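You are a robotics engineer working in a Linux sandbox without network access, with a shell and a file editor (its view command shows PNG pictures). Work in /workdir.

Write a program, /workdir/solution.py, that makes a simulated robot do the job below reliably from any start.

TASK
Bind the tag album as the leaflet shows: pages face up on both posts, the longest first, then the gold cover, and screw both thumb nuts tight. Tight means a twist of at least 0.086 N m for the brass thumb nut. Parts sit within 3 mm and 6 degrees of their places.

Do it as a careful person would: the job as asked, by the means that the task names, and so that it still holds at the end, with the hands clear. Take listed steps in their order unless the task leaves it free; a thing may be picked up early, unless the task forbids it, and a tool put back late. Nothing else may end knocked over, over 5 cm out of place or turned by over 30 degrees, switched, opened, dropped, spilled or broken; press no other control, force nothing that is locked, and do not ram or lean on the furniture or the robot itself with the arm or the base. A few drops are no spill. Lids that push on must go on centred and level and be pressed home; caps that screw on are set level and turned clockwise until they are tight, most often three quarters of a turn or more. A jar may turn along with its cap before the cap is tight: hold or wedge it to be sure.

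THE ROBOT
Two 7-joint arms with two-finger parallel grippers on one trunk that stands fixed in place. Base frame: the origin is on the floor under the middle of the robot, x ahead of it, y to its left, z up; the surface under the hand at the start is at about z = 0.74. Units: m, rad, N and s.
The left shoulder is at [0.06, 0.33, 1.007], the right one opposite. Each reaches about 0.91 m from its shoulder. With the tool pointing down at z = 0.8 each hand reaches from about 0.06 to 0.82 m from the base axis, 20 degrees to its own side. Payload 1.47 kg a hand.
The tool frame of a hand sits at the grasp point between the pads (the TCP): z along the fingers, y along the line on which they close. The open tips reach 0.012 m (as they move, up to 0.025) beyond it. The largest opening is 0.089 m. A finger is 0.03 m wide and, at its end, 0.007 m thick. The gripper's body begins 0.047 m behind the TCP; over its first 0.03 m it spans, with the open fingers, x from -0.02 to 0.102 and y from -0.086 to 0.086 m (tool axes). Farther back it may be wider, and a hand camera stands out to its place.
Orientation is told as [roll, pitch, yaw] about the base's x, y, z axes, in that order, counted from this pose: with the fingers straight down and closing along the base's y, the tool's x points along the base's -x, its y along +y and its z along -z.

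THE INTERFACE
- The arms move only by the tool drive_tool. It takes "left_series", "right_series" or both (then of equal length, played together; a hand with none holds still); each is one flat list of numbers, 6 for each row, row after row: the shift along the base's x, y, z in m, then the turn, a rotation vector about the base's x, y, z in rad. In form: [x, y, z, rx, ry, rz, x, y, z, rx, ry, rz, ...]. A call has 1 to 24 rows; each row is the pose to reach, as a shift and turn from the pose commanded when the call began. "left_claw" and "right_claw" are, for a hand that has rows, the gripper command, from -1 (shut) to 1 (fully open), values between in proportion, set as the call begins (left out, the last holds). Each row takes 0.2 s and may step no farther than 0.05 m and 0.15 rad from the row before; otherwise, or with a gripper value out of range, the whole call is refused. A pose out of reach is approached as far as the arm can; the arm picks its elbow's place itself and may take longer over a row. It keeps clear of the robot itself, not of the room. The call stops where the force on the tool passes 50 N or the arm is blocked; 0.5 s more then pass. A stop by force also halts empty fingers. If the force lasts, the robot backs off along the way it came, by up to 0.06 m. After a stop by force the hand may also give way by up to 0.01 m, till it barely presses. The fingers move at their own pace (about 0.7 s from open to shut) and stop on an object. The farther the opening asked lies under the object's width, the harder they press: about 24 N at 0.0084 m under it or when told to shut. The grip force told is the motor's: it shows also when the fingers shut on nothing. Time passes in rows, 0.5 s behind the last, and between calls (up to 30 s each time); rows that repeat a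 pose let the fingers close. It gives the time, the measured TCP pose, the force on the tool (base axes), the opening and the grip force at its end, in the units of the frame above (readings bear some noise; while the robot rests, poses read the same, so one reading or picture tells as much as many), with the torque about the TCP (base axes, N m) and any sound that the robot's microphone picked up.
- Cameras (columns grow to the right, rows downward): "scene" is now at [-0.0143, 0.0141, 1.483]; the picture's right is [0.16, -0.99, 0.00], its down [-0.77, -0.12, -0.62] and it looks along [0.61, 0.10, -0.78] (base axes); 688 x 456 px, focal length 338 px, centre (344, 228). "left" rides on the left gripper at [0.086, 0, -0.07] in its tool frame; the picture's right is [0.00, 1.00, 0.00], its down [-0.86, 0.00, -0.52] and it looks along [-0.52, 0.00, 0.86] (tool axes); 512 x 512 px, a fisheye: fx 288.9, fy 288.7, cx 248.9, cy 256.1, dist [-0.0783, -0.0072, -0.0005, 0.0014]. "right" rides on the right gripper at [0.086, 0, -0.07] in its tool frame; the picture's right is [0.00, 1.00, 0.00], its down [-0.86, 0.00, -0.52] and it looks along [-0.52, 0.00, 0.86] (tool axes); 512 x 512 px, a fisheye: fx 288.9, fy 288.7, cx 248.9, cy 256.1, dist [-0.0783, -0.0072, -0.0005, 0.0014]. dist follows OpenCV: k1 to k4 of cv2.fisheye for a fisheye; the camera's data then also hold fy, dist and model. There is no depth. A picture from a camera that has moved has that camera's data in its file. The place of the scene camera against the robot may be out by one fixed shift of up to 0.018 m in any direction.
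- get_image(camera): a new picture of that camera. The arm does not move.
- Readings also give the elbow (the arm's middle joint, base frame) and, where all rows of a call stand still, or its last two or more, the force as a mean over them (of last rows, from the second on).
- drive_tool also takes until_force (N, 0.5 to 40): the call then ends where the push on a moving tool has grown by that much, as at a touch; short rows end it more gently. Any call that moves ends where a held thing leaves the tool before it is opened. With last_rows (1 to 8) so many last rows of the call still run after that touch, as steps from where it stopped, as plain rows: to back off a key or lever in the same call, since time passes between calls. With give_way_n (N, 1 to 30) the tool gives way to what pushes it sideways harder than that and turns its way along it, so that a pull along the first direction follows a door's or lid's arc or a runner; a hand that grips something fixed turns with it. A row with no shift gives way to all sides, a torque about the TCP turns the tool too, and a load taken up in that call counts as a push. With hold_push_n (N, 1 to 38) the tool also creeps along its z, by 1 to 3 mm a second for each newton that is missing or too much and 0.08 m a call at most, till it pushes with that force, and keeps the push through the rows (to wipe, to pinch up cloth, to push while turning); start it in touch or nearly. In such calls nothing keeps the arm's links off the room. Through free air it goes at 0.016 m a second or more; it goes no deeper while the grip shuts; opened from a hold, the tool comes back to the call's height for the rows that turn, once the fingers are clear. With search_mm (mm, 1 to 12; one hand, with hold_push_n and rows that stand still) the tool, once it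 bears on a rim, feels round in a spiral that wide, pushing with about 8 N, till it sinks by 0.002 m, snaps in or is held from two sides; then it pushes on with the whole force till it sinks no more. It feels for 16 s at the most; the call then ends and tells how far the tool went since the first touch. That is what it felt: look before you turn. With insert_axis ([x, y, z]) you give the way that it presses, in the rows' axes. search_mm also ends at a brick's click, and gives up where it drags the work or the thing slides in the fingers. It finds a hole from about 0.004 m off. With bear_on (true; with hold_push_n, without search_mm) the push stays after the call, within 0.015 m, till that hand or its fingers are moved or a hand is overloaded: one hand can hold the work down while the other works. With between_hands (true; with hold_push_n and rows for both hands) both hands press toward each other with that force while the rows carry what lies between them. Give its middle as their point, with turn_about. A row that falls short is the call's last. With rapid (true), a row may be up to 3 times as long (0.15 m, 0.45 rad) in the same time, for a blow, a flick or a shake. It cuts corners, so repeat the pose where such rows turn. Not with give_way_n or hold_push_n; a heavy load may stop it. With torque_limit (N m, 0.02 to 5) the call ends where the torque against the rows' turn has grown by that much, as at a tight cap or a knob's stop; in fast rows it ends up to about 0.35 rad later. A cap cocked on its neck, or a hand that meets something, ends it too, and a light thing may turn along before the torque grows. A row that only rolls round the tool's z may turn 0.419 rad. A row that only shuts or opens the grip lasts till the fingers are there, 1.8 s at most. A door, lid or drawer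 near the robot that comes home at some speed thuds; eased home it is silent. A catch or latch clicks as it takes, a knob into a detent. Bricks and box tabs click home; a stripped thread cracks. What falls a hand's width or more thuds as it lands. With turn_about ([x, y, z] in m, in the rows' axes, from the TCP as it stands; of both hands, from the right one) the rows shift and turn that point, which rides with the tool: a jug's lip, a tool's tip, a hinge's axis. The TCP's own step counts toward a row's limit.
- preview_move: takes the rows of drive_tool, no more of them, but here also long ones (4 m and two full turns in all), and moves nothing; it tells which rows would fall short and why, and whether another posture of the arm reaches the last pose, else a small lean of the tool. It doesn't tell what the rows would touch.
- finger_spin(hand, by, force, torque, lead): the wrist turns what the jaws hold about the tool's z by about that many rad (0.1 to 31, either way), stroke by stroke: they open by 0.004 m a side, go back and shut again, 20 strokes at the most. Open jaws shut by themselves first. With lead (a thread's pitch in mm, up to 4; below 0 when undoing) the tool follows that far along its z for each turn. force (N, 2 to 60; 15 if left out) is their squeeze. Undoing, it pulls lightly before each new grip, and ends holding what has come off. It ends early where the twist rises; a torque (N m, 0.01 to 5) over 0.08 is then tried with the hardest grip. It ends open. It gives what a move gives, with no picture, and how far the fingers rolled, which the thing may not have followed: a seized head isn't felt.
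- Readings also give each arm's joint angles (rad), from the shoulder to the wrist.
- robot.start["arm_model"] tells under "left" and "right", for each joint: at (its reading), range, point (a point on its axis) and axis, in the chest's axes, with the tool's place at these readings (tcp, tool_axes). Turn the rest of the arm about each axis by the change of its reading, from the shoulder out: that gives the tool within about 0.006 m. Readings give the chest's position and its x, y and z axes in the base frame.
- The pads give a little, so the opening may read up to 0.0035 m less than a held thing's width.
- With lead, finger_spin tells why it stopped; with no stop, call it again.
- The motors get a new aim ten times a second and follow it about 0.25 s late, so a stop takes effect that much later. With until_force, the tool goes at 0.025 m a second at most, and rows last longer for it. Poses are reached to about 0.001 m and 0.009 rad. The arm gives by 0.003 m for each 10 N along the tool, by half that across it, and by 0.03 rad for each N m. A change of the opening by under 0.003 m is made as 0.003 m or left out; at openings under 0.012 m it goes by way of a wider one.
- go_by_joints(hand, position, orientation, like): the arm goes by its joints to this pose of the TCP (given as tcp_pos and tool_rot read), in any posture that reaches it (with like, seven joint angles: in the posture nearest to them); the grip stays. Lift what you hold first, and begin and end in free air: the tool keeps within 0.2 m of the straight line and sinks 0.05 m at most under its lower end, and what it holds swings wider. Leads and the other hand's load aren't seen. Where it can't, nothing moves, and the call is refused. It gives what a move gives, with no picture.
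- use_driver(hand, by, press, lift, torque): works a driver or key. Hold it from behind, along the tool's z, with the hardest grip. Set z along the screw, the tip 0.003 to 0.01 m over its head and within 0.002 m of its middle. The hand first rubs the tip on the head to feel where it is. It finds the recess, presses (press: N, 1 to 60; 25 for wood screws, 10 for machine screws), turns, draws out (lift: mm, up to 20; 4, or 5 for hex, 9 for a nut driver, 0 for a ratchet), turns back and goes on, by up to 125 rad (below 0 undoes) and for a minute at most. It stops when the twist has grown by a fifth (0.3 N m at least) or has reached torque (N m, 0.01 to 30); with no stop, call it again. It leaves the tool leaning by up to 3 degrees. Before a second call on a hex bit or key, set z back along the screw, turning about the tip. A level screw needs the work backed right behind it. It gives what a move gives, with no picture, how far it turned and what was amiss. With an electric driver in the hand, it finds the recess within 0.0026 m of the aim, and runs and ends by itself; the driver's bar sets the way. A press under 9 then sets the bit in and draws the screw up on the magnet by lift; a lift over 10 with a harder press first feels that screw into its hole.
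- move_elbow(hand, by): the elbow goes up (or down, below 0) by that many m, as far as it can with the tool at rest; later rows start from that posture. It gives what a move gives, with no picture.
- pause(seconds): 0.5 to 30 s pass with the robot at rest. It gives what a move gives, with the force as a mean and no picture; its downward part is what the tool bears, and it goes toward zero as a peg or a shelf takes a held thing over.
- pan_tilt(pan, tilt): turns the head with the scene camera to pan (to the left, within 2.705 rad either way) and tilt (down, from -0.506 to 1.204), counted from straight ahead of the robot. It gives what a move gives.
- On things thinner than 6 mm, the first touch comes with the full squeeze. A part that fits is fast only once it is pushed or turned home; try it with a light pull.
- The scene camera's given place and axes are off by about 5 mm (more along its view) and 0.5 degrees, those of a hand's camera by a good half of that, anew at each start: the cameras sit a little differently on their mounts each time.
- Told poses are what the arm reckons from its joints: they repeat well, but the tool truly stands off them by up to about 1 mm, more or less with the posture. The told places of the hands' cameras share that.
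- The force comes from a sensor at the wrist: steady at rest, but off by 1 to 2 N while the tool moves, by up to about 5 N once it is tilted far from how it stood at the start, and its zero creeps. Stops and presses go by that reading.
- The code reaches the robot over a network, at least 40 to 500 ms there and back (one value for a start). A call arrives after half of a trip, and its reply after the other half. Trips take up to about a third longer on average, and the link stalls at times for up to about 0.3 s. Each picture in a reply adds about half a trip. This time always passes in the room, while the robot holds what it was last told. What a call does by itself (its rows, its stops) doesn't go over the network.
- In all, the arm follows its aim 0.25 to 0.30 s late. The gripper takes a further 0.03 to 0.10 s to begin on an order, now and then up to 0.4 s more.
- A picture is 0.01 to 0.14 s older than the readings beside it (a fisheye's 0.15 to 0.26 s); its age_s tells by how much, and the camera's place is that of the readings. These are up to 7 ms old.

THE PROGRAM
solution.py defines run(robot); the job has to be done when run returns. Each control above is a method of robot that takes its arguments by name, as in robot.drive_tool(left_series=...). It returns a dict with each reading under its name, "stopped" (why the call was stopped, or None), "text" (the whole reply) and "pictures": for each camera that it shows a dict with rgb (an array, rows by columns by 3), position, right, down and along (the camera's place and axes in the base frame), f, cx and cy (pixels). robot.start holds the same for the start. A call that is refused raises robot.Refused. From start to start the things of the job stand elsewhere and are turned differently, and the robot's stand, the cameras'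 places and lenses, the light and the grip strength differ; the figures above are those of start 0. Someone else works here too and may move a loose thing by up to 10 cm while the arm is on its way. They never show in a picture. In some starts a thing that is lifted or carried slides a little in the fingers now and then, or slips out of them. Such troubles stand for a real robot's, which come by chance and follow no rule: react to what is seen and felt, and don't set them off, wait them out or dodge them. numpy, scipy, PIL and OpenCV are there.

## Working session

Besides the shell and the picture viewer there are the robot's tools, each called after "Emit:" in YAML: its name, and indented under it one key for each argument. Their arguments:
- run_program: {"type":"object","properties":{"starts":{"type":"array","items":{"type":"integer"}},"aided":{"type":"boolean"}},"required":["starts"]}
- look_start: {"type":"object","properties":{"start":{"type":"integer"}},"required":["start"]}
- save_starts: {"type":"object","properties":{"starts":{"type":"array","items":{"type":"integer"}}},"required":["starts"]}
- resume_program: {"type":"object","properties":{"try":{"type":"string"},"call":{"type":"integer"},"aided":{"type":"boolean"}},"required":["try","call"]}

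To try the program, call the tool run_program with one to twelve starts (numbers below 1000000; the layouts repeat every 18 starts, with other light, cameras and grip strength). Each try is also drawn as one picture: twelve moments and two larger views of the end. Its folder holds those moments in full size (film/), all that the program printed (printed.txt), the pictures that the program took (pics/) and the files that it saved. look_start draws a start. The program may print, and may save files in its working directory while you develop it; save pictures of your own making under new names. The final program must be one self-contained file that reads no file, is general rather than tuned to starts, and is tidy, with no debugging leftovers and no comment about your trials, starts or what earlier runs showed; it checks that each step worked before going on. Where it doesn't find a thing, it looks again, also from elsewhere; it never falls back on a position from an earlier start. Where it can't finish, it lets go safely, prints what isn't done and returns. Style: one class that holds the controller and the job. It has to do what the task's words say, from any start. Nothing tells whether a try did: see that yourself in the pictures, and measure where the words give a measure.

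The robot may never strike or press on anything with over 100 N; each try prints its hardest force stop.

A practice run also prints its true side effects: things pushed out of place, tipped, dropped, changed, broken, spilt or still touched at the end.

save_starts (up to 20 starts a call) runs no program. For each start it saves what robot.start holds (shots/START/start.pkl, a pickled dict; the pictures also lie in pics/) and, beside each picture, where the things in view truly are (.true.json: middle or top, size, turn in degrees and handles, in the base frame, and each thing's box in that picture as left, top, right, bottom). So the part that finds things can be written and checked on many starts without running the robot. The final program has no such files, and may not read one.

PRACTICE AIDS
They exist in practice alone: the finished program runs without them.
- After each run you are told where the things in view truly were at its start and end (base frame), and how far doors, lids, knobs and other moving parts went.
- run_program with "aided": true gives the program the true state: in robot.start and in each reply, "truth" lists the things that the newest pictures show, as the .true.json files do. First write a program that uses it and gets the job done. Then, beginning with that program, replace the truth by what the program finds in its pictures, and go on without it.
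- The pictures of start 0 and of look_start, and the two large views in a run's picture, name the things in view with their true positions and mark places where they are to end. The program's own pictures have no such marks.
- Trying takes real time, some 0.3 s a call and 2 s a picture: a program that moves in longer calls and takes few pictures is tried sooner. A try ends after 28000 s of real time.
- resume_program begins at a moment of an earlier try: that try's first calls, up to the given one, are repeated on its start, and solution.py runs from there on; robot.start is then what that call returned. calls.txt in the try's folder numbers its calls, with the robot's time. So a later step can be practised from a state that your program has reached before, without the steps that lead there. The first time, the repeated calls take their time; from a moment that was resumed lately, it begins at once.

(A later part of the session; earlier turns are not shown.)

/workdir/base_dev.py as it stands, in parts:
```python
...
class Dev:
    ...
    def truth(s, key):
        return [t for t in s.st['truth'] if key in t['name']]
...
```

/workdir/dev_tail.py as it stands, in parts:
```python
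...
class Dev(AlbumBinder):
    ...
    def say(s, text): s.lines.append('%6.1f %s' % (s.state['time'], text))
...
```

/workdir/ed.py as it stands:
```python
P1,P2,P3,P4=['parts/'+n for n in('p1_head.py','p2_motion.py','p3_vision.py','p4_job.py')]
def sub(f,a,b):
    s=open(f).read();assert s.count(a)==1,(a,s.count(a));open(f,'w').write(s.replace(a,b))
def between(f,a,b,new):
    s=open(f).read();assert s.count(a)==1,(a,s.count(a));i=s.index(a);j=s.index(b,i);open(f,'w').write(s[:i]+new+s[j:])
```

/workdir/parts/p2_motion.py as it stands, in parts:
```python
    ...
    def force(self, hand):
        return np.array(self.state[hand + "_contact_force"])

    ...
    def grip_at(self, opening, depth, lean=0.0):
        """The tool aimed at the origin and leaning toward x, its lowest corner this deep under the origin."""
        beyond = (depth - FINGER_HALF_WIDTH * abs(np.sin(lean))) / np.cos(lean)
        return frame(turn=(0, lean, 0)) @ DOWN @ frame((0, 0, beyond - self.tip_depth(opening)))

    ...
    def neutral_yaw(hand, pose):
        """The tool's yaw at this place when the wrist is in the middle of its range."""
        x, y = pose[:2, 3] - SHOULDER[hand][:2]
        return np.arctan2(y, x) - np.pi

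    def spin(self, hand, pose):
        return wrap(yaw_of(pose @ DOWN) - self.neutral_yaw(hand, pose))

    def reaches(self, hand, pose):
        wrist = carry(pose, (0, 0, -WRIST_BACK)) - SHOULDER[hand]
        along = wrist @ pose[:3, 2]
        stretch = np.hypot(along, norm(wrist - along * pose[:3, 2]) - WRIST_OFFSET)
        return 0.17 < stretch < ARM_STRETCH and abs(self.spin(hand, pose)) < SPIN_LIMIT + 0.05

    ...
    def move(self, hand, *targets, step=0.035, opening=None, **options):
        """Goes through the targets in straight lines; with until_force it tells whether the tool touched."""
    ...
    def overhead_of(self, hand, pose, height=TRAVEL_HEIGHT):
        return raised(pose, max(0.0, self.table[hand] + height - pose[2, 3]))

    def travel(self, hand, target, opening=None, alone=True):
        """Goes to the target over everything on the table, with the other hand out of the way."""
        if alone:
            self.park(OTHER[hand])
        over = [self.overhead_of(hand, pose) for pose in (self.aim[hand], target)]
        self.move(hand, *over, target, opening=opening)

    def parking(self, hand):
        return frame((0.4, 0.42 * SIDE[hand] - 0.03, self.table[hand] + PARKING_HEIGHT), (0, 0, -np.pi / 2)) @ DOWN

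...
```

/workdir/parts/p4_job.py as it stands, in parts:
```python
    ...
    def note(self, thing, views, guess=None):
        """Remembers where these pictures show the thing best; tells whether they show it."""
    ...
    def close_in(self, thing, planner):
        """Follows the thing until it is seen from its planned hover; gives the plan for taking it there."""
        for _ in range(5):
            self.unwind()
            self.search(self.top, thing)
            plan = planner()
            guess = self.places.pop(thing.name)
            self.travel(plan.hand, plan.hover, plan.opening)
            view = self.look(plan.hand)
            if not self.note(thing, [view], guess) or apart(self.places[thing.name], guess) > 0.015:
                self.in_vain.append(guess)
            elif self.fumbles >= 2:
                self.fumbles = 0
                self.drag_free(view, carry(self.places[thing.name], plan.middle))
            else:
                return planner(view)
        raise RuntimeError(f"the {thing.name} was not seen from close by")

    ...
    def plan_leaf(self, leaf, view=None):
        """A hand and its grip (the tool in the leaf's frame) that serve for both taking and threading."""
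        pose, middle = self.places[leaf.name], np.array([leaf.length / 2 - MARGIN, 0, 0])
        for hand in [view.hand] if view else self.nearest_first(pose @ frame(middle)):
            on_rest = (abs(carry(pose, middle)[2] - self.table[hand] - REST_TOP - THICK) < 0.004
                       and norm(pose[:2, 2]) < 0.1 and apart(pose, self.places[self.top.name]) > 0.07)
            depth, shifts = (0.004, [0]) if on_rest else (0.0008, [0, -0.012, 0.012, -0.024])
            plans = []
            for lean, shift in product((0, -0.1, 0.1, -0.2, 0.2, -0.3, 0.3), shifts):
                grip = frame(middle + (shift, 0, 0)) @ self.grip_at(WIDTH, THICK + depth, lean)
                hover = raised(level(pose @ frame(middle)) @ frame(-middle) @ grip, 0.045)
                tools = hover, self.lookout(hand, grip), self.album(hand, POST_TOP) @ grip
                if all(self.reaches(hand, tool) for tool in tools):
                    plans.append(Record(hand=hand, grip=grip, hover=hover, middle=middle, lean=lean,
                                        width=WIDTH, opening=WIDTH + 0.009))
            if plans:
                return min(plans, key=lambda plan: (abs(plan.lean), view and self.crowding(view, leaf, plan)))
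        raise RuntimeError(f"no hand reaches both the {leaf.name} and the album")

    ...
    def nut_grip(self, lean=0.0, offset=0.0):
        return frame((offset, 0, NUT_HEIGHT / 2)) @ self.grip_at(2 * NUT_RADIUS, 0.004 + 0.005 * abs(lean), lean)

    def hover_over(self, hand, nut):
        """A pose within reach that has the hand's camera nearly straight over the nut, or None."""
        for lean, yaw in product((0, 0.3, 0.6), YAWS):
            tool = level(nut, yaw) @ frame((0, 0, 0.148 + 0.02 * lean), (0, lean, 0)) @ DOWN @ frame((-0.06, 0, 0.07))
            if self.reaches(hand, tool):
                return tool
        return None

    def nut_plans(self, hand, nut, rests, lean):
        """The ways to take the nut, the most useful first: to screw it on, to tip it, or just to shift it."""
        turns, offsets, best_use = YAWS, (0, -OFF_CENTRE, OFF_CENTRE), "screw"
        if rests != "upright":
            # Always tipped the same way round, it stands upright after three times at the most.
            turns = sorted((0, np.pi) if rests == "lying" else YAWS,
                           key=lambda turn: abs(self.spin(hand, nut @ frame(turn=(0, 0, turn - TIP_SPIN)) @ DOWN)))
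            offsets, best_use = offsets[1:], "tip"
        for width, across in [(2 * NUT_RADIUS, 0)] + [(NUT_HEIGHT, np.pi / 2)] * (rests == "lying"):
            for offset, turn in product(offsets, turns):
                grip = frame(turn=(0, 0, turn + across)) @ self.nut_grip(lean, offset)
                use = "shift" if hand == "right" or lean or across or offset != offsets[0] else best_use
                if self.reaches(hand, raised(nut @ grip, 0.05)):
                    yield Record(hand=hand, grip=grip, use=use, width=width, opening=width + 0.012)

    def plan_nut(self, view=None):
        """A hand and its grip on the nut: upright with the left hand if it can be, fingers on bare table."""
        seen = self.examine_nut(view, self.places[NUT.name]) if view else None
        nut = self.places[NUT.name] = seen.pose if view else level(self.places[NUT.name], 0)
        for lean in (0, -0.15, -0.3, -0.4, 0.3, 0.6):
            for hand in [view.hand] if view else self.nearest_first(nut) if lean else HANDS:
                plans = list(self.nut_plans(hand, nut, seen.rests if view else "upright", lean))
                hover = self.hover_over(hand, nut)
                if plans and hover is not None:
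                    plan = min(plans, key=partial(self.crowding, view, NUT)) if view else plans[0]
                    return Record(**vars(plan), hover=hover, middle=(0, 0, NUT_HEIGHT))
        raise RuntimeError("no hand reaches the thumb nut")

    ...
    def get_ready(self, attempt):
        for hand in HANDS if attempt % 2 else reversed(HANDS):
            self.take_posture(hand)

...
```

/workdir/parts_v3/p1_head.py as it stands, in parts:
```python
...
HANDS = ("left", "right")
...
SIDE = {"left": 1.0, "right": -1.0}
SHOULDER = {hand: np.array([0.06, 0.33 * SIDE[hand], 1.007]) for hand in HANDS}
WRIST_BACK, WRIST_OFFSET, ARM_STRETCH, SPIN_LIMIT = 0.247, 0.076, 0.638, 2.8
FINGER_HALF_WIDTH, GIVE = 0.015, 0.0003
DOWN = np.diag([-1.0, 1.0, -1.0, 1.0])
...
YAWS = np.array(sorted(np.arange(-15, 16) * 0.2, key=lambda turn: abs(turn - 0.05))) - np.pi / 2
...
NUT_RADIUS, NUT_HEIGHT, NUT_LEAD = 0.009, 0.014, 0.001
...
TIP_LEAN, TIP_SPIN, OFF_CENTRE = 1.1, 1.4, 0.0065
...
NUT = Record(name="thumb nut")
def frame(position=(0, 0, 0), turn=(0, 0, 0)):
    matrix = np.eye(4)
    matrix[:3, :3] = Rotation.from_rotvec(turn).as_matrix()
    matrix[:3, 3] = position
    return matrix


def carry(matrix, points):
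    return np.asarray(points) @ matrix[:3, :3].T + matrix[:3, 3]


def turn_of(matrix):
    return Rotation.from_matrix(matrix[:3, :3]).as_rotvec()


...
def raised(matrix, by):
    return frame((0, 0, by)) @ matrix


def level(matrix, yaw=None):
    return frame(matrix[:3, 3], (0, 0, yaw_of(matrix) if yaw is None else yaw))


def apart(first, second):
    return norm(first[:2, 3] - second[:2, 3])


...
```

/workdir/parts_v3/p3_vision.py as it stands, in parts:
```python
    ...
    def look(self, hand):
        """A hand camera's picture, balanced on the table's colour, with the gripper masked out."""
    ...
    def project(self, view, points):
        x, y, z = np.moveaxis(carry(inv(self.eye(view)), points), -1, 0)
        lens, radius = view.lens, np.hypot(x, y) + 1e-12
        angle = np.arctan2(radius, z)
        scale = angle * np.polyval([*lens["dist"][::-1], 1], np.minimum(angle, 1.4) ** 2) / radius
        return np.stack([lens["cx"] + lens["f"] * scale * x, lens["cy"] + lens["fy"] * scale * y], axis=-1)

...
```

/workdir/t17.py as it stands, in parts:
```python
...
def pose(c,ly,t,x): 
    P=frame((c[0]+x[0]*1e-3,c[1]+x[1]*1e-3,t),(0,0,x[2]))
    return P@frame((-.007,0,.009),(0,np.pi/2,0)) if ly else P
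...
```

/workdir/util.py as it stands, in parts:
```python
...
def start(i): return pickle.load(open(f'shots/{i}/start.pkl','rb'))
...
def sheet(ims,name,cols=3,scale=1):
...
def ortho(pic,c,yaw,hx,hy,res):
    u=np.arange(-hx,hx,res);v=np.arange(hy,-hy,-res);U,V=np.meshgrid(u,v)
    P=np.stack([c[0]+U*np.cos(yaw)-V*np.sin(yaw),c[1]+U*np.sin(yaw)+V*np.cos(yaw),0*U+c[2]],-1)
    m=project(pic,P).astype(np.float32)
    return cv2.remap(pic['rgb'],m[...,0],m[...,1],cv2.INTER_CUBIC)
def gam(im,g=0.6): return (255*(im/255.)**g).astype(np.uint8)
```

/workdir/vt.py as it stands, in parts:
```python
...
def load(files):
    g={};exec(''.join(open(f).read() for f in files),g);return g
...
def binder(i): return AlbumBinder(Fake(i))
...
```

```bash
cd /workdir && cat vt.py util.py | head -80; ls shots; python3 - <<'EOF'
import json,glob,numpy as np
for s in range(18):
    N={}
    for f in glob.glob(f'shots/{s}/pics/*.true.json'):
        d=json.load(open(f)); d=d if isinstance(d,list) else d.get('things',d)
        for t in d:
            if 'nut' in t['name']: N[tuple(np.round(t.get('centre',t.get('middle')),3))]=1
    print(s,[(p[:2],round(min(np.hypot(p[0]-.06,p[1]-y) for y in(.33,-.33)),3)) for p in map(lambda p:tuple(map(float,p)),N)])
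EOF
```

```text
from util import *
import glob,time,sys
np.set_printoptions(precision=2,suppress=True,linewidth=200)
def load(files):
    g={};exec(''.join(open(f).read() for f in files),g);return g
G=load(sorted(glob.glob('parts/p*.py')));globals().update({k:v for k,v in G.items() if not k.startswith('__')})
class Fake:
    def __init__(s,i): s.start=start(i%18)
    def pause(s,seconds): return s.st
    def get_image(s,camera): return {'pictures':{camera:s.pic}}
def binder(i): return AlbumBinder(Fake(i))
def view(b,l): b.robot.pic=l['pic'];b.robot.st=l['st'];[setattr(b,k,dict(l[k])) for k in('mount','table','balance','places') if k in l];b.top=LEAVES[l.get('top',0)];return b.look(l['cam'])
KEY=['album back','red album','green album','white album','blue album','pink album','gold album']
def tpose(T,k):
    t=[t for t in T if KEY[k] in t['name']][0]
    z=t['centre'][2]+.0012 if k else .7425
    if k and abs(z-.7582)<.0005:z=.7584
    return frame((*t['centre'][:2],z),(0,0,np.radians(t['yaw'])))@frame((MARGIN-LEAVES[k].length/2,0,0))
def err(P,Q,k):
    m=frame((LEAVES[k].length/2-MARGIN,0,0));d=inv(Q@m)@P@m;return np.r_[d[:3,3]*1e3,np.degrees(turn_of(d))]
def draw(b,v,fits,sc=2):
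    im=cv2.resize(gam(np.clip(v.rgb,0,255),.75),None,fx=sc,fy=sc,interpolation=cv2.INTER_CUBIC)
    for leaf,f in fits:
        if f is None: continue
        a=np.linspace(0,6.28,16);H=np.vstack([np.c_[.003*np.cos(a),s*.017+.003*np.sin(a),0*a] for s in(-1,1)])
        for p in b.project(v,carry(f.pose,np.vstack([b.leaf_shape(leaf).rim.reshape(-1,3)[::2],H]))): cv2.circle(im,tuple(int(round(x)) for x in (p+.5)*sc-.5),0,(0,255,255),-1)
        for p,m in zip(f.edges.pixels.mean(1),b.misfit(f.edges,f.pose)): cv2.circle(im,tuple(int(round(x)) for x in (p+.5)*sc-.5),2,(0,255,0) if abs(m)<1 else (255,0,255),-1)
    return im
import json,pickle,numpy as np
def truth(i):
    out={}
    for c in ['scene','left','right']:
        for t in json.load(open(f'shots/{i}/pics/000_{c}.true.json'))['things']:
            out[(t['name'],tuple(t['centre']))]=t
    return list(out.values())
def start(i): return pickle.load(open(f'shots/{i}/start.pkl','rb'))
import cv2
def sheet(ims,name,cols=3,scale=1):
    ims=[cv2.resize(i,None,fx=scale,fy=scale,interpolation=cv2.INTER_CUBIC if scale>1 else cv2.INTER_AREA) if scale!=1 else i for i in ims]
    H=max(i.shape[0] for i in ims);W=max(i.shape[1] for i in ims)
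    rows=(len(ims)+cols-1)//cols
    o=np.zeros((rows*H,cols*W,3),np.uint8)
    for k,i in enumerate(ims):
        if i.ndim==2:i=np.dstack([i]*3)
        o[k//cols*H:k//cols*H+i.shape[0],k%cols*W:k%cols*W+i.shape[1]]=np.clip(i,0,255)
    cv2.imwrite(f'my/{name}.png',o[...,::-1])
def project(pic,P):
    R=np.array([pic['right'],pic['down'],pic['along']]);q=(P-np.array(pic['position']))@R.T
    if 'dist' not in pic:
        return np.stack([pic['cx']+pic['f']*q[...,0]/q[...,2],pic['cy']+pic['f']*q[...,1]/q[...,2]],-1)
    r=np.hypot(q[...,0],q[...,1])+1e-12;t=np.arctan2(r,q[...,2]);k=pic['dist']
    td=t*(1+k[0]*t**2+k[1]*t**4+k[2]*t**6+k[3]*t**8)
    return np.stack([pic['cx']+pic['f']*td*q[...,0]/r,pic['cy']+pic['fy']*td*q[...,1]/r],-1)
def ortho(pic,c,yaw,hx,hy,res):
    u=np.arange(-hx,hx,res);v=np.arange(hy,-hy,-res);U,V=np.meshgrid(u,v)
    P=np.stack([c[0]+U*np.cos(yaw)-V*np.sin(yaw),c[1]+U*np.sin(yaw)+V*np.cos(yaw),0*U+c[2]],-1)
    m=project(pic,P).astype(np.float32)
    return cv2.remap(pic['rgb'],m[...,0],m[...,1],cv2.INTER_CUBIC)
def gam(im,g=0.6): return (255*(im/255.)**g).astype(np.uint8)
0
1
10
11
12
13
14
15
16
17
2
3
4
5
6
7
8
9
0 [((0.39, 0.074), np.float64(0.418)), ((0.642, -0.026), np.float64(0.657))]
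1 [((0.479, 0.038), np.float64(0.511)), ((0.616, -0.195), np.float64(0.572))]
2 [((0.375, 0.003), np.float64(0.454)), ((0.706, -0.008), np.float64(0.722))]
3 [((0.667, 0.06), np.float64(0.664)), ((0.513, 0.029), np.float64(0.544))]
4 [((0.482, 0.021), np.float64(0.523)), ((0.424, -0.003), np.float64(0.489))]
5 [((0.771, 0.042), np.float64(0.767)), ((0.505, 0.031), np.float64(0.536))]
6 [((0.709, -0.131), np.float64(0.679)), ((0.51, -0.206), np.float64(0.467))]
7 [((0.397, -0.144), np.float64(0.385)), ((0.406, -0.056), np.float64(0.441))]
8 [((0.521, -0.011), np.float64(0.561)), ((0.715, 0.014), np.float64(0.727))]
9 [((0.678, -0.192), np.float64(0.633)), ((0.752, -0.013), np.float64(0.761))]
10 [((0.526, 0.068), np.float64(0.535)), ((0.671, -0.078), np.float64(0.661))]
11 [((0.474, 0.054), np.float64(0.498)), ((0.831, 0.218), np.float64(0.779))]
12 [((0.611, -0.006), np.float64(0.639)), ((0.401, 0.128), np.float64(0.396))]
13 [((0.601, -0.124), np.float64(0.579)), ((0.653, -0.103), np.float64(0.635))]
14 [((0.67, -0.015), np.float64(0.687)), ((0.484, -0.047), np.float64(0.51))]
15 [((0.636, 0.007), np.float64(0.66)), ((0.62, -0.062), np.float64(0.621))]
16 [((0.684, -0.08), np.float64(0.672)), ((0.46, -0.093), np.float64(0.465))]
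17 [((0.527, -0.091), np.float64(0.525)), ((0.673, -0.351), np.float64(0.613))]
```

```bash
cd /workdir && export OMP_NUM_THREADS=1 OPENBLAS_NUM_THREADS=1; cat exp.py; cat > t20.py <<'EOF'
from vt import *
L=pickle.load(open('runs/023_start137/log.pkl','rb'));l=L[42]
o=ortho(l['pic'],(0.9,0.15,0.74),-np.pi/2,.2,.2,.0008)
for x in np.arange(.75,1.1,.05):
    r=int((1.1-x)/.0008);cv2.line(o,(0,r),(30,r),(255,255,0));cv2.putText(o,'%.2f'%x,(32,r+4),0,.4,(255,255,0))
sheet([gam(l['pic']['rgb'],.75),gam(o,.75)],'show',2)
EOF
python3 t20.py; tail -12 runs/023_start137/calls.txt
```

```text
"""usage: exp.py run_folder log_index body.py  -> solution.py resuming with the binder's state of that look"""
import sys,pickle,glob
L=pickle.load(open(sys.argv[1]+'/log.pkl','rb'));l=L[int(sys.argv[2])];print(l['tag'],l['st']['time'])
st={k:{a:(b.tolist() if hasattr(b,'tolist') else b) for a,b in l[k].items()} for k in('mount','table','balance','places')}
src=''.join(open(f).read() for f in sorted(glob.glob('parts/p*.py'))+['dev_tail.py'])
src+=f'''
ST={st!r}
def run(robot):
    s=Dev(robot)
    for k,v in ST.items(): setattr(s,k,{{a:(np.array(b,np.float32 if k=='balance' else float) if isinstance(b,list) else b) for a,b in v.items()}})
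    s.top=LEAVES[{l['top']}]
    try: body(s)
    finally:
        pickle.dump(s.log, open('log.pkl', 'wb')); open('trace.txt', 'w').write('\\n'.join(s.lines)+'\\n')
def tru(s,cam,*keys):
    r=s.robot.get_image(camera=cam);T=r['truth'];T=T['things'] if isinstance(T,dict) else T
    s.say('   truth '+' | '.join('%s %s %s %s'%(t['name'][:10],t['centre'],t.get('yaw'),t.get('tilt')) for t in T if any(k in t['name'] for k in keys)));return T
'''+open(sys.argv[3]).read()
open('solution.py','w').write(src);compile(src,'s','exec')
172 286.4 s get_image
173 289.2 s drive_tool
174 292.6 s drive_tool
175 293.7 s pause
176 293.8 s get_image
177 296.0 s drive_tool
178 297.1 s pause
179 297.1 s get_image
180 304.6 s drive_tool
181 305.6 s pause
182 305.7 s get_image
183 310.8 s drive_tool
```

View /workdir/my/show.png

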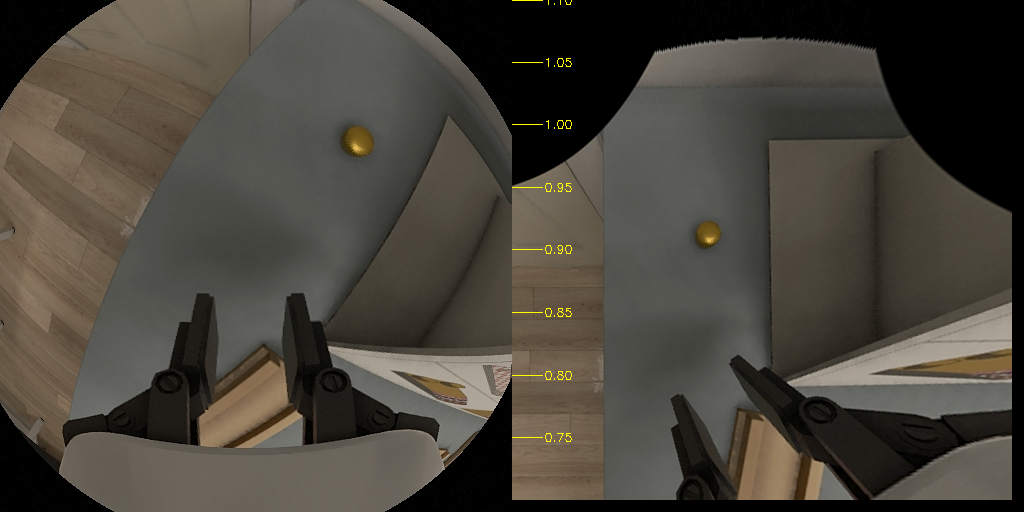

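```bash
cd /workdir && export OMP_NUM_THREADS=1 OPENBLAS_NUM_THREADS=1 && cat > t21.py <<'EOF'
from vt import *
L=pickle.load(open('runs/023_start137/log.pkl','rb'))
pics=[start(11)['pictures']['scene'],L[41]['pic'],L[42]['pic']]
x0,y0,tilt,h=map(float,sys.argv[1:5])
ims=[]
for p in pics:
    im=gam(p['rgb'],.75).copy()
    t=np.linspace(0,1,25)[:,None];A=np.array([x0,y0,.742]);U=h*np.array([np.sin(tilt),0,np.cos(tilt)]);V=np.array([0,-.36,0])
    for q in project(p,np.vstack([A+t*U,A+t*V,A+U+t*V])): cv2.circle(im,(int(q[0]),int(q[1])),1,(255,0,255),-1)
    ims.append(im)
ims[0]=cv2.resize(ims[0][40:296,230:486],None,fx=2,fy=2)
sheet(ims,'show',3)
for i in range(18):
    T=truth(i);print(i,[t['centre'][:2] for t in T if 'joy topper' in t['name']],end='; ')
EOF
python3 t21.py 0.795 0.148 0.35 0.21
```

```text
0 [[0.555, -0.29]]; 1 [[0.505, -0.29]]; 2 [[0.505, -0.34]]; 3 [[0.555, -0.34]]; 4 [[0.555, -0.34]]; 5 [[0.555, -0.34]]; 6 [[0.555, -0.49]]; 7 [[0.505, -0.39]]; 8 [[0.555, -0.34]]; 9 [[0.555, -0.44]]; 10 [[0.555, -0.34]]; 11 [[0.555, -0.34]]; 12 [[0.505, -0.29]]; 13 [[0.505, -0.39]]; 14 [[0.505, -0.39]]; 15 [[0.505, -0.44]]; 16 [[0.505, -0.39]]; 17 [[0.605, -0.44]]; 
```

View /workdir/my/show.png

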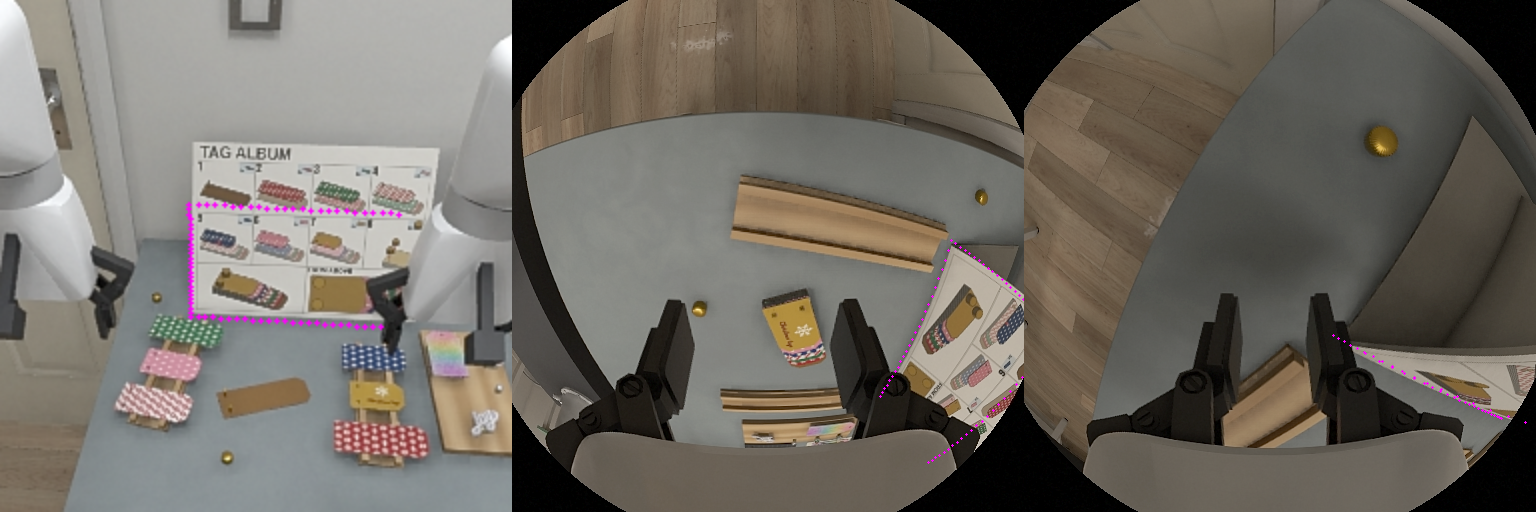

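```bash
cd /workdir && export OMP_NUM_THREADS=1 OPENBLAS_NUM_THREADS=1; cat > /tmp/e.py <<'EOF'
from ed import *
sub(P4,'''        return frame((offset, 0, NUT_HEIGHT / 2)) @ self.grip_at(2 * NUT_RADIUS, 0.004 + 0.005 * abs(lean), lean)
''','''        """The tool in the nut's frame; the more it leans, the nearer its fingers' lower corners are to the axis."""
        point = frame((offset * (1 - abs(lean)) - 0.018 * lean, 0, NUT_HEIGHT / 2))
        return point @ self.grip_at(2 * NUT_RADIUS, 0.0055 if lean else 0.004, lean)
''')
between(P4,'''        for lean, yaw in product((0, 0.3, 0.6), YAWS):''','''
    def nut_plans(''','''        stances = [level(nut, yaw) @ frame((0, 0, 0.148)) for yaw in YAWS]
        stances += [level(nut, self.neutral_yaw(hand, nut)) @ frame((short, 0, 0.154), (0, 0.3, 0))
                    for short in (0, 0.03, 0.06, 0.09)]
        tools = (stance @ DOWN @ frame((-0.06, 0, 0.07)) for stance in stances)
        return next((tool for tool in tools if self.reaches(hand, tool)), None)
''')
sub(P4,'''            offsets, best_use = offsets[1:], "tip"
''','''            offsets, best_use = offsets[1:], "tip"
        if lean > 0:
            # So far out a nut is beside the leaflets, and the hand comes from its own side.
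            turns = sorted(turns, key=lambda turn: abs(spin(turn) + 0.35 * SIDE[hand]))
''')
sub(P4,'''            turns = sorted((0, np.pi) if rests == "lying" else YAWS,
                           key=lambda turn: abs(self.spin(hand, nut @ frame(turn=(0, 0, turn - TIP_SPIN)) @ DOWN)))
''','''            turns = sorted((0, np.pi) if rests == "lying" else YAWS, key=lambda turn: abs(spin(turn - TIP_SPIN)))
''')
sub(P4,'''        turns, offsets, best_use = YAWS,''','''        def spin(turn):
            return self.spin(hand, nut @ frame(turn=(0, 0, turn)) @ DOWN)

        turns, offsets, best_use = YAWS,''')
sub(P4,"if self.reaches(hand, raised(nut @ grip, 0.05)):","if all(self.reaches(hand, raised(nut @ grip, height)) for height in (0, 0.05)):")
sub(P4,"(0, -0.15, -0.3, -0.4, 0.3, 0.6)","(0, -0.15, -0.3, -0.4, 0.6, 0.8, 1.0)")
sub(P4,'''            plan = planner()
            guess = self.places.pop(thing.name)
            self.travel(plan.hand, plan.hover, plan.opening)
            view = self.look(plan.hand)
            if not self.note(thing, [view], guess) or apart(self.places[thing.name], guess) > 0.015:
                self.in_vain.append(guess)
            elif''','''            plan = planner()
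            guess = self.places.pop(thing.name)
            self.travel(plan.hand, plan.hover, plan.opening)
            view = self.look(plan.hand)
            if not self.note(thing, [view], guess) or apart(self.places[thing.name], guess) > 0.015:
                self.in_vain.append(guess)
            elif''')
sub(P4,'''        raise RuntimeError("no hand reaches the thumb nut")''','''        self.in_vain.append(self.places.pop(NUT.name))
        raise RuntimeError("no hand reaches the thumb nut")''')
sub(P4,'''        raise RuntimeError(f"no hand reaches both the''','''        del self.places[leaf.name]
        raise RuntimeError(f"no hand reaches both the''')
sub(P2,'''        over = [self.overhead_of(hand, pose) for pose in (self.aim[hand], target)]
        self.move(hand, *over, target, opening=opening)
''','''        self.move(hand, *self.way_out(hand, self.aim[hand]), *self.way_out(hand, target)[::-1], target, opening=opening)
''')
sub(P2,'''    def travel(self''','''    def way_out(self, hand, pose):
        """Up from this pose and then, if it lies far out, back against the way that the fingers point."""
        over, excess = self.overhead_of(hand, pose), apart(pose, frame(SHOULDER[hand])) - FAR
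        return [over, frame(-2 * excess * pose[:3, 2] * (1, 1, 0)) @ over] if excess > 0 else [over]

    def travel(self''')
sub(P1,"WRIST_BACK, WRIST_OFFSET, ARM_STRETCH, SPIN_LIMIT = 0.247, 0.076, 0.638, 2.8","WRIST_BACK, WRIST_OFFSET, ARM_STRETCH, SPIN_LIMIT, FAR = 0.247, 0.076, 0.638, 2.85, 0.76")
sub(P2,"< SPIN_LIMIT + 0.05","< SPIN_LIMIT")
EOF
PYTHONPATH=. python3 /tmp/e.py; grep -n SPIN_LIMIT parts/*; cat > t22.py <<'EOF'
from vt import *
def box(x,y,z): return np.mgrid[x[0]:x[1]:4j,-y:y:5j,z[0]:z[1]:4j].reshape(3,-1).T
a=np.linspace(0,6.28,12)
HAND=np.vstack([box((-.015,.015),.024,(0,.024)),box((-.015,.015),.034,(-.03,0)),box((-.018,.018),.066,(-.085,-.05)),box((0,.102),.03,(-.11,-.047)),[(.045*np.cos(t),.045*np.sin(t),z) for t in a for z in np.arange(-.28,-.08,.03)]])
def gap(P,x0,y0):
    p=carry(P,HAND);h=p[:,2]-.74
    f=(x0+h*np.tan(.42)-p[:,0])*np.cos(.42);e=p[:,1]-y0
    behind=np.where(f<0,np.maximum(0,np.minimum(-f-.005,.004+0*h)),f)
    return np.where((f<0)&(e<0),np.maximum(f,e),np.hypot(np.maximum(f,0),np.maximum(e,0))).min()
b=binder(11);rec=[]
def drive(hand,poses,opening=None,**o): rec.extend(poses);b.aim[hand]=poses[-1]
b.drive=drive;b.correct_aim=lambda h:None
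for x0,y0 in((.795,.148),(.745,.148)):
    ys=np.arange(.28,-.16,-.04);print('leaflet',x0,y0,'\n      ',' '.join('%10.2f'%y for y in ys))
    for x in np.r_[np.arange(.93,x0,-.02) if x0>.75 else [],x0-np.array([.02,.035,.05,.07,.1])]:
        row=[]
        for y in ys:
            if x>x0 and y<y0+.04: continue
            b.places={NUT.name:frame((x,y,.74))};b.aim={h:b.parking(h) for h in HANDS};rec.clear()
            try:p=b.plan_nut()
            except RuntimeError: row.append('%10s'%'-');continue
            T=b.places[NUT.name]@p.grip;b.aim[p.hand]=frame((.55,.2*SIDE[p.hand],.94),(0,0,-np.pi/2))@DOWN
            b.travel(p.hand,p.hover);b.travel(p.hand,T);b.travel(p.hand,frame((.5-x,.03-y,0))@T)
            row.append('%10s'%('%s%4.1f%4.0f'%(p.hand[0],-np.arcsin(p.grip[2,0])*-1,1e3*min(gap(P,x0,y0) for P in rec))))
        print('%.3f '%x,' '.join(row))
EOF
python3 t22.py
```

```text
parts/p1_head.py:18:WRIST_BACK, WRIST_OFFSET, ARM_STRETCH, SPIN_LIMIT, FAR = 0.247, 0.076, 0.638, 2.85, 0.76
parts/p2_motion.py:38:        return 0.17 < stretch < ARM_STRETCH and abs(self.spin(hand, pose)) < SPIN_LIMIT
leaflet 0.795 0.148 
             0.28       0.24       0.20       0.16       0.12       0.08       0.04       0.00      -0.04      -0.08      -0.12      -0.16
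0.930   l 1.0  73  l 1.0  38          -
0.910   l 0.8  79  l 0.8  45  l 0.8   5
0.890   l 0.6  74  l 0.6  32  l 0.6  -8
0.870   l 0.6  70  l 0.6  36  l 0.6   3
0.850   l-0.4  22  l-0.4  15  l-0.4  10
0.830   l-0.3  25  l-0.3  17  l-0.3  14
0.810   l-0.1  50  l-0.3  39  l-0.3  21
0.775   l 0.0  55  l-0.1  37  l-0.1  28  l-0.1   5  l-0.1   4  l-0.3  -4  l-0.3  -6  l-0.4  -5  r-0.3   1  r-0.3  -2  r-0.1 -13  r-0.1  -5
0.760   l 0.0  59  l 0.0  39  l 0.0  32  l-0.1  10  l-0.1   6  l-0.1   8  l-0.3   9  l-0.3   8  r-0.3  12  r-0.1  15  r-0.1   9  r-0.1   7
0.745   l 0.0  66  l 0.0  40  l 0.0  35  l 0.0  17  l 0.0  26  l-0.1  18  l-0.1  21  l-0.3  23  r-0.1  31  r-0.1  23  r 0.0  32  r 0.0  17
0.725   l 0.0  78  l 0.0  58  l 0.0  49  l 0.0  35  l 0.0  35  l 0.0  35  l-0.1  34  l-0.1  39  r-0.1  41  r 0.0  35  r 0.0  35  r 0.0  35
0.695   l 0.0  99  l 0.0  84  l 0.0  71  l 0.0  63  l 0.0  63  l 0.0  63  l 0.0  63  l 0.0  63  r 0.0  63  r 0.0  63  r 0.0  63  r 0.0  63
leaflet 0.745 0.148 
             0.28       0.24       0.20       0.16       0.12       0.08       0.04       0.00      -0.04      -0.08      -0.12      -0.16
0.725   l 0.0  55  l 0.0  17  l 0.0   9  l 0.0  -6  l 0.0 -10  l 0.0 -10  l-0.1 -11  l-0.1  -6  r-0.1  -5  r 0.0 -10  r 0.0 -10  r 0.0 -10
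0.710   l 0.0  59  l 0.0  28  l 0.0  22  l 0.0   3  l 0.0   3  l 0.0   3  l 0.0   3  l-0.1   4  r 0.0   8  r 0.0   3  r 0.0   3  r 0.0   3
0.695   l 0.0  66  l 0.0  40  l 0.0  35  l 0.0  17  l 0.0  17  l 0.0  17  l 0.0  17  l 0.0  18  r 0.0  17  r 0.0  17  r 0.0  17  r 0.0  17
0.675   l 0.0  78  l 0.0  58  l 0.0  49  l 0.0  35  l 0.0  35  l 0.0  35  l 0.0  35  l 0.0  35  l 0.0   4  r 0.0  35  r 0.0  35  r 0.0  35
0.645   l 0.0  99  l 0.0  84  l 0.0  71  l 0.0  63  l 0.0  63  l 0.0  63  l 0.0  63  l 0.0  63  l 0.0  63  l 0.0  63  r 0.0  63  r 0.0  63
```

```bash
cd /workdir && cat fresh.py; cat > e7.py <<'EOF'
def body(s):
    s.get_ready(0)
    for yaw,h,op,x0 in((-np.pi/2,.031,.03,.68),(-1.,.031,.03,.68),(-np.pi/2,.065,.03,.69),(-2.3,.065,.03,.66),(-np.pi,.065,.03,.65),(-np.pi,.031,.03,.63),(-np.pi/2,.036,.065,.66)):
        T=frame((x0-.03,.11,.74+h),(0,0,yaw))@DOWN
        s.travel('left',T,op)
        hit=s.move('left',frame((.738-T[0,3],0,0))@T,step=.003,until_force=2.5)
        s.say('yaw %.2f h %.3f op %.3f hit %s at %s F%s T%s'%(yaw,h,op,hit,s.state['left_tcp_pos'],s.force('left'),s.state['left_wrist_torque']))
        s.move('left',frame((.62-T[0,3],0,0))@T)
EOF
python3 fresh.py e7.py
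```

```text
"""usage: fresh.py body.py -> solution.py running body(s) from the start"""
import sys,glob
src=''.join(open(f).read() for f in sorted(glob.glob('parts/p*.py'))+['dev_tail.py'])
src+='''
def run(robot):
    s=Dev(robot)
    try: body(s)
    finally:
        pickle.dump(s.log, open('log.pkl', 'wb')); open('trace.txt', 'w').write('\\n'.join(s.lines)+'\\n')
def tru(s,cam,*keys):
    r=s.robot.get_image(camera=cam);T=r['truth'];T=T['things'] if isinstance(T,dict) else T
    s.say('   truth '+' | '.join('%s %s %s tilt %s'%(t['name'][:10],t['centre'],t.get('yaw'),t.get('tilt')) for t in T if any(k in t['name'] for k in keys)));return [t for t in T if any(k in t['name'] for k in keys)]
'''+open(sys.argv[1]).read()
open('solution.py','w').write(src);compile(src,'s','exec')
```

Emit:
run_program:
  starts: [1]
  aided: true

```text
start 1: the program ran to its end; ended at 100 s after 32 calls; force stops 0; side effects: none; picture: runs/024_start1/film.png
truly, at the start (base frame, m): album back middle [0.57, 0.098, 0.751], turned -95.0 degrees; red album page middle [0.507, -0.119, 0.757], turned -90.0 degrees; green album page middle [0.66, 0.279, 0.757], turned -90.0 degrees; white album page middle [0.488, 0.28, 0.757], turned -90.0 degrees; blue album page middle [0.679, -0.118, 0.757], turned -90.0 degrees; pink album page middle [0.574, 0.279, 0.757], turned -90.0 degrees; gold album cover middle [0.593, -0.119, 0.757], turned -90.0 degrees; brass thumb nut middle [0.479, 0.038, 0.747], turned -18.0 degrees; brass thumb nut middle [0.616, -0.195, 0.747], turned 153.0 degrees; page rest middle [0.574, 0.279, 0.748], turned -90.0 degrees; white joy topper middle [0.505, -0.29, 0.765], turned -90.0 degrees; silver jewel middle [0.58, -0.33, 0.765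], turned -90.0 degrees; page rest middle [0.593, -0.119, 0.748], turned -90.0 degrees; rainbow trimmings board middle [0.59, -0.29, 0.751], turned -90.0 degrees; thick rainbow tag middle [0.655, -0.257, 0.763], turned -90.0 degrees; berry sprig middle [0.635, -0.329, 0.765], turned -90.0 degrees
truly, at the end (base frame, m): album back middle [0.57, 0.098, 0.751], turned -95.0 degrees; red album page middle [0.507, -0.119, 0.757], turned -90.0 degrees; green album page middle [0.66, 0.279, 0.757], turned -90.0 degrees; white album page middle [0.488, 0.28, 0.757], turned -90.0 degrees; blue album page middle [0.679, -0.118, 0.757], turned -90.0 degrees; pink album page middle [0.574, 0.279, 0.757], turned -90.0 degrees; gold album cover middle [0.593, -0.119, 0.757], turned -90.0 degrees; brass thumb nut middle [0.479, 0.038, 0.747], turned -18.0 degrees; brass thumb nut middle [0.616, -0.195, 0.747], turned 153.0 degrees; page rest middle [0.574, 0.279, 0.748], turned -90.0 degrees; page rest middle [0.593, -0.119, 0.748], turned -90.0 degrees; white joy topper middle [0.505, -0.29, 0.765], turned -90.0 degrees; album leaflet middle [0.863, 0.029, 0.873], turned -94.0 degrees; silver jewel middle [0.58, -0.33, 0.765], turned -90.0 degrees; rainbow trimmings board middle [0.59, -0.29, 0.751], turned -90.0 degrees; berry sprig middle [0.635, -0.329, 0.765], turned -90.0 degrees
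```

```bash
cd /workdir && grep yaw runs/024_start1/trace.txt | cut -c1-170
```

```text
  21.3 yaw -1.57 h 0.031 op 0.030 hit True at [0.7348, 0.1099, 0.772] F[ 0.  -0.1  0.1] T[0.04, -0.01, 0.01]
  32.6 yaw -1.00 h 0.031 op 0.030 hit False at [0.738, 0.1105, 0.7716] F[-0.6 -0.1  1. ] T[0.03, -0.01, 0.01]
  43.1 yaw -1.57 h 0.065 op 0.030 hit False at [0.7381, 0.1096, 0.8047] F[-0.2 -0.1 -0.2] T[0.02, -0.02, 0.01]
  56.0 yaw -2.30 h 0.065 op 0.030 hit False at [0.7378, 0.1101, 0.8047] F[ 0.  -0.4  0. ] T[0.07, 0.0, 0.0]
  69.8 yaw -3.14 h 0.065 op 0.030 hit False at [0.7381, 0.1103, 0.8055] F[ 0.3 -0.3  0.1] T[0.05, 0.05, 0.01]
  84.3 yaw -3.14 h 0.031 op 0.030 hit True at [0.7215, 0.1102, 0.7711] F[ 0.3 -0.2 -0.1] T[0.04, 0.05, 0.01]
  98.0 yaw -1.57 h 0.036 op 0.065 hit True at [0.7352, 0.1102, 0.7762] F[ 0.1 -0.2 -0.3] T[0.03, 0.03, 0.01]
```

```bash
cd /workdir && grep drive runs/024_start1/trace.txt | cut -c1-330; ls runs/024_start1/film; python3 - <<'EOF'
from util import *
import glob
for i in range(18):
    print(i,[(t['centre'],t.get('size'),t['yaw'],t.get('tilt')) for t in truth(i) if 'album leaflet' in t['name']],end=' ')
F=sorted(glob.glob('runs/024_start1/film/*'))
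sheet([cv2.imread(F[k])[0:300,130:480,::-1] for k in (2,3,9,10,11)],'show',3,1.3)
EOF
```

```text
  21.3    drive left gap [-0.1 -3.2 -1. ] {'until_force': 2.5} F[0.0, -0.1, 0.1] stopped in row 8 (left hand): the force on the tool changed by as much as was asked; the commanded pose now lies on the row's line, as far along as the tool got
  84.3    drive left gap [-10.5  -0.2  -0.1] {'until_force': 2.5} F[0.3, -0.2, -0.1] stopped in row 20 (left hand): the force on the tool changed by as much as was asked; the commanded pose now lies on the row's line, as far along as the tool got
  98.0    drive left gap [ 0.2 -2.8 -0.2] {'until_force': 2.5} F[0.1, -0.2, -0.3] stopped in row 14 (left hand): the force on the tool changed by as much as was asked; the commanded pose now lies on the row's line, as far along as the tool got
00_0s.png
01_10s.png
02_25s.png
03_30s.png
04_41s.png
05_47s.png
06_58s.png
07_65s.png
08_80s.png
09_86s.png
10_100s.png
11_100s.png
0 [] 1 [] 2 [] 3 [] 4 [] 5 [] 6 [] 7 [] 8 [] 9 [] 10 [] 11 [] 12 [] 13 [] 14 [] 15 [] 16 [] 17 [] 
```

View /workdir/my/show.png

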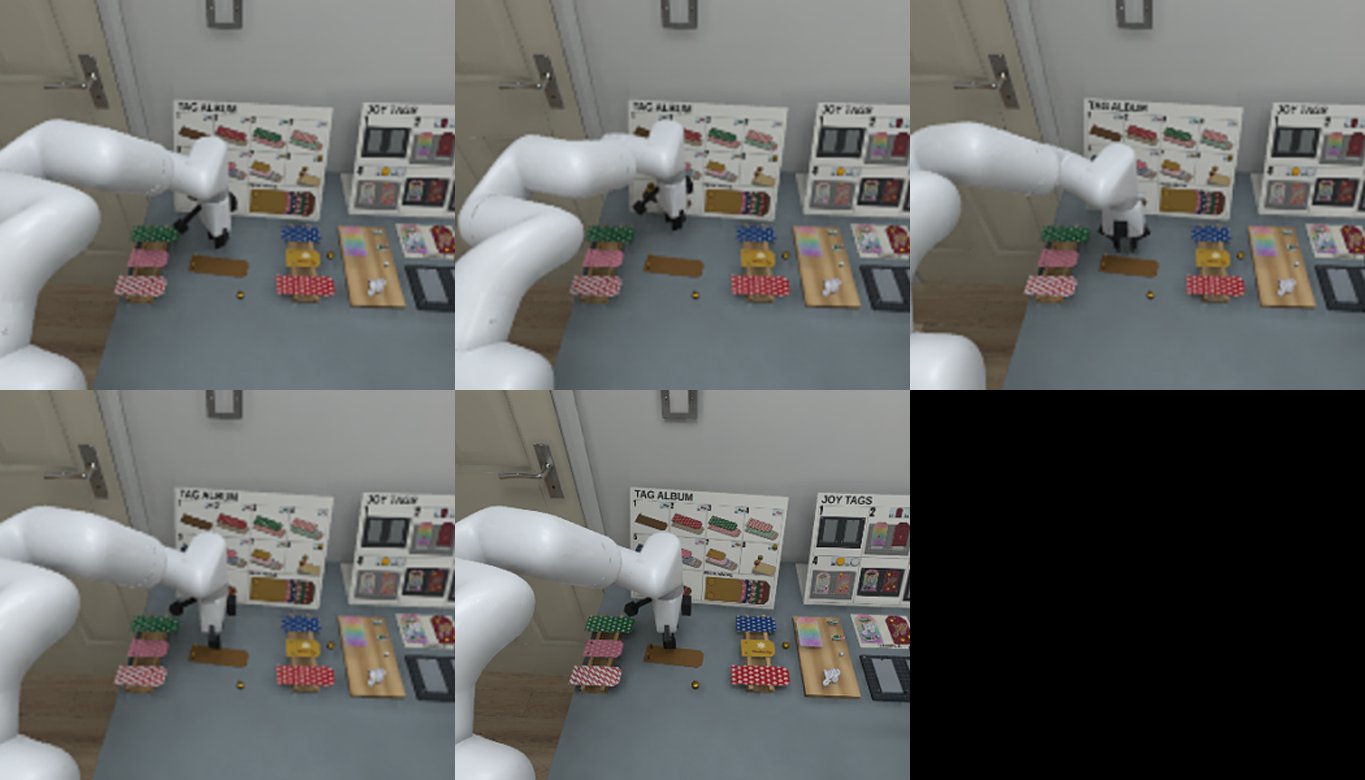

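```bash
cd /workdir && export OMP_NUM_THREADS=1 OPENBLAS_NUM_THREADS=1 && cat > leaflet.py <<'EOF'
"""usage: leaflet.py NNN -> pixel shift of the album leaflet between the first and last film frames"""
from util import *
import glob,sys
for r in sorted(glob.glob(f'runs/{sys.argv[1]}_*')):
    i=int(r.split('start')[1])%18;F=sorted(glob.glob(r+'/film/*'));A,B=(cv2.imread(F[k],0) for k in(0,-1))
    t=[t['centre'] for t in truth(i) if 'joy topper' in t['name']][0];p=start(i)['pictures']['scene']
    if A.shape!=B.shape:B=cv2.resize(B,A.shape[::-1],interpolation=cv2.INTER_AREA)
    k=A.shape[1]/688
    Q=project(p,np.array([(t[0]+.25+h*.45,t[1]+y,.74+h) for h,y in((.03,.46),(.24,.46),(.24,.15),(.03,.15))]))*k
    M=np.zeros_like(A);cv2.fillConvexPoly(M,Q.astype(np.int32),255)
    P=cv2.goodFeaturesToTrack(B,80,.05,4,mask=M);R,ok,e=cv2.calcOpticalFlowPyrLK(B,A,P,None,winSize=(11,11))
    g=(ok[:,0]>0)&(e[:,0]<np.percentile(e,40));d=np.linalg.norm((P-R)[g,0],axis=1)/k
    print(r[9:],'%.1f/%.1f'%(np.median(d),np.percentile(d,85)),end='  ')
print()
EOF
python3 leaflet.py 024; python3 leaflet.py 023; python3 leaflet.py 014; python3 leaflet.py 022
```

```text
start1 2.0/2.3  
start127 0.0/0.0  start128 0.1/0.2  start129 0.1/0.2  start130 0.1/0.2  start131 0.3/23.8  start132 0.2/13.6  start133 0.1/0.1  start134 0.1/0.2  start135 0.1/0.2  start136 0.1/0.2  start137 0.1/0.1  start138 0.1/0.2  
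start114 0.3/0.4  start115 0.1/0.2  start116 0.1/0.1  start117 0.1/78.9  start118 0.1/0.2  start119 0.2/31.1  start121 0.1/0.2  start122 0.1/0.2  start123 0.2/0.2  start124 11.2/18.8  start125 0.2/0.3  start126 0.1/0.1  
start0 0.1/0.1  start1 0.1/0.1  start12 0.1/0.1  start17 0.1/0.1  start5 0.1/0.2  start6 0.0/0.0  
```

```bash
cd /workdir && export OMP_NUM_THREADS=1 OPENBLAS_NUM_THREADS=1; cat > /tmp/e.py <<'EOF'
from ed import *
between(P2,"    def way_out(","    def travel(",'''    def way_out(self, hand, pose):
        """Up from this pose and then, if it lies far out by the leaflets, back to where the hand can turn freely."""
        over, outward = self.overhead_of(hand, pose), (pose[:3, 3] - SHOULDER[hand]) * (1, 1, 0)
        back = (FAR - norm(outward)) * (outward / norm(outward) + pose[:3, 2] * (1, 1, 0))
        return [over, frame(back) @ over] if norm(outward) > FAR else [over]

''')
sub(P1,"2.85, 0.76","2.85, 0.68")
sub(P2,'''        self.move(hand, *self.way_out(hand, self.aim[hand]), *self.way_out(hand, target)[::-1], target, opening=opening)
''','''        leaving, coming = self.way_out(hand, self.aim[hand]), self.way_out(hand, target)[::-1]
        if apart(self.aim[hand], target) < 0.03 and norm(turn_of(inv(self.aim[hand]) @ target)) < 0.2:
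            leaving, coming = leaving[:1], coming[-1:]
        self.move(hand, *leaving, *coming, target, opening=opening)
''')
EOF
PYTHONPATH=. python3 /tmp/e.py; sed -i 's/box((0,.102),.03,/box((0,.102),.02,/; s/,(.745,.148))/,)/' t22.py; python3 t22.py; python3 - <<'EOF'
from util import *
import glob
F=sorted(glob.glob('runs/014_start124/film/*'))
sheet([cv2.imread(F[k])[0:260,130:560,::-1] for k in (0,3,-1)],'show',3)
EOF
```

```text
leaflet 0.795 0.148 
             0.28       0.24       0.20       0.16       0.12       0.08       0.04       0.00      -0.04      -0.08      -0.12      -0.16
0.930   l 1.0  73  l 1.0  38          -
0.910   l 0.8  79  l 0.8  45  l 0.8   5
0.890   l 0.6  74  l 0.6  32  l 0.6  -8
0.870   l 0.6  70  l 0.6  36  l 0.6   5
0.850   l-0.4  77  l-0.4  44  l-0.4  19
0.830   l-0.3  83  l-0.3  49  l-0.3  19
0.810   l-0.1  66  l-0.3  41  l-0.3  22
0.775   l 0.0  55  l-0.1  38  l-0.1  38  l-0.1   5  l-0.1   4  l-0.3  -4  l-0.3  -6  l-0.4  -5  r-0.3   1  r-0.3  -2  r-0.1  -5  r-0.1  -5
0.760   l 0.0  59  l 0.0  39  l 0.0  41  l-0.1  10  l-0.1   6  l-0.1   8  l-0.3   9  l-0.3   8  r-0.3  12  r-0.1  15  r-0.1   9  r-0.1   7
0.745   l 0.0  66  l 0.0  40  l 0.0  38  l 0.0  17  l 0.0  26  l-0.1  18  l-0.1  21  l-0.3  23  r-0.1  31  r-0.1  23  r 0.0  32  r 0.0  17
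0.725   l 0.0  78  l 0.0  58  l 0.0  49  l 0.0  35  l 0.0  35  l 0.0  35  l-0.1  34  l-0.1  39  r-0.1  41  r 0.0  35  r 0.0  35  r 0.0  35
0.695   l 0.0  99  l 0.0  84  l 0.0  71  l 0.0  63  l 0.0  63  l 0.0  63  l 0.0  63  l 0.0  63  r 0.0  63  r 0.0  63  r 0.0  63  r 0.0  63
```

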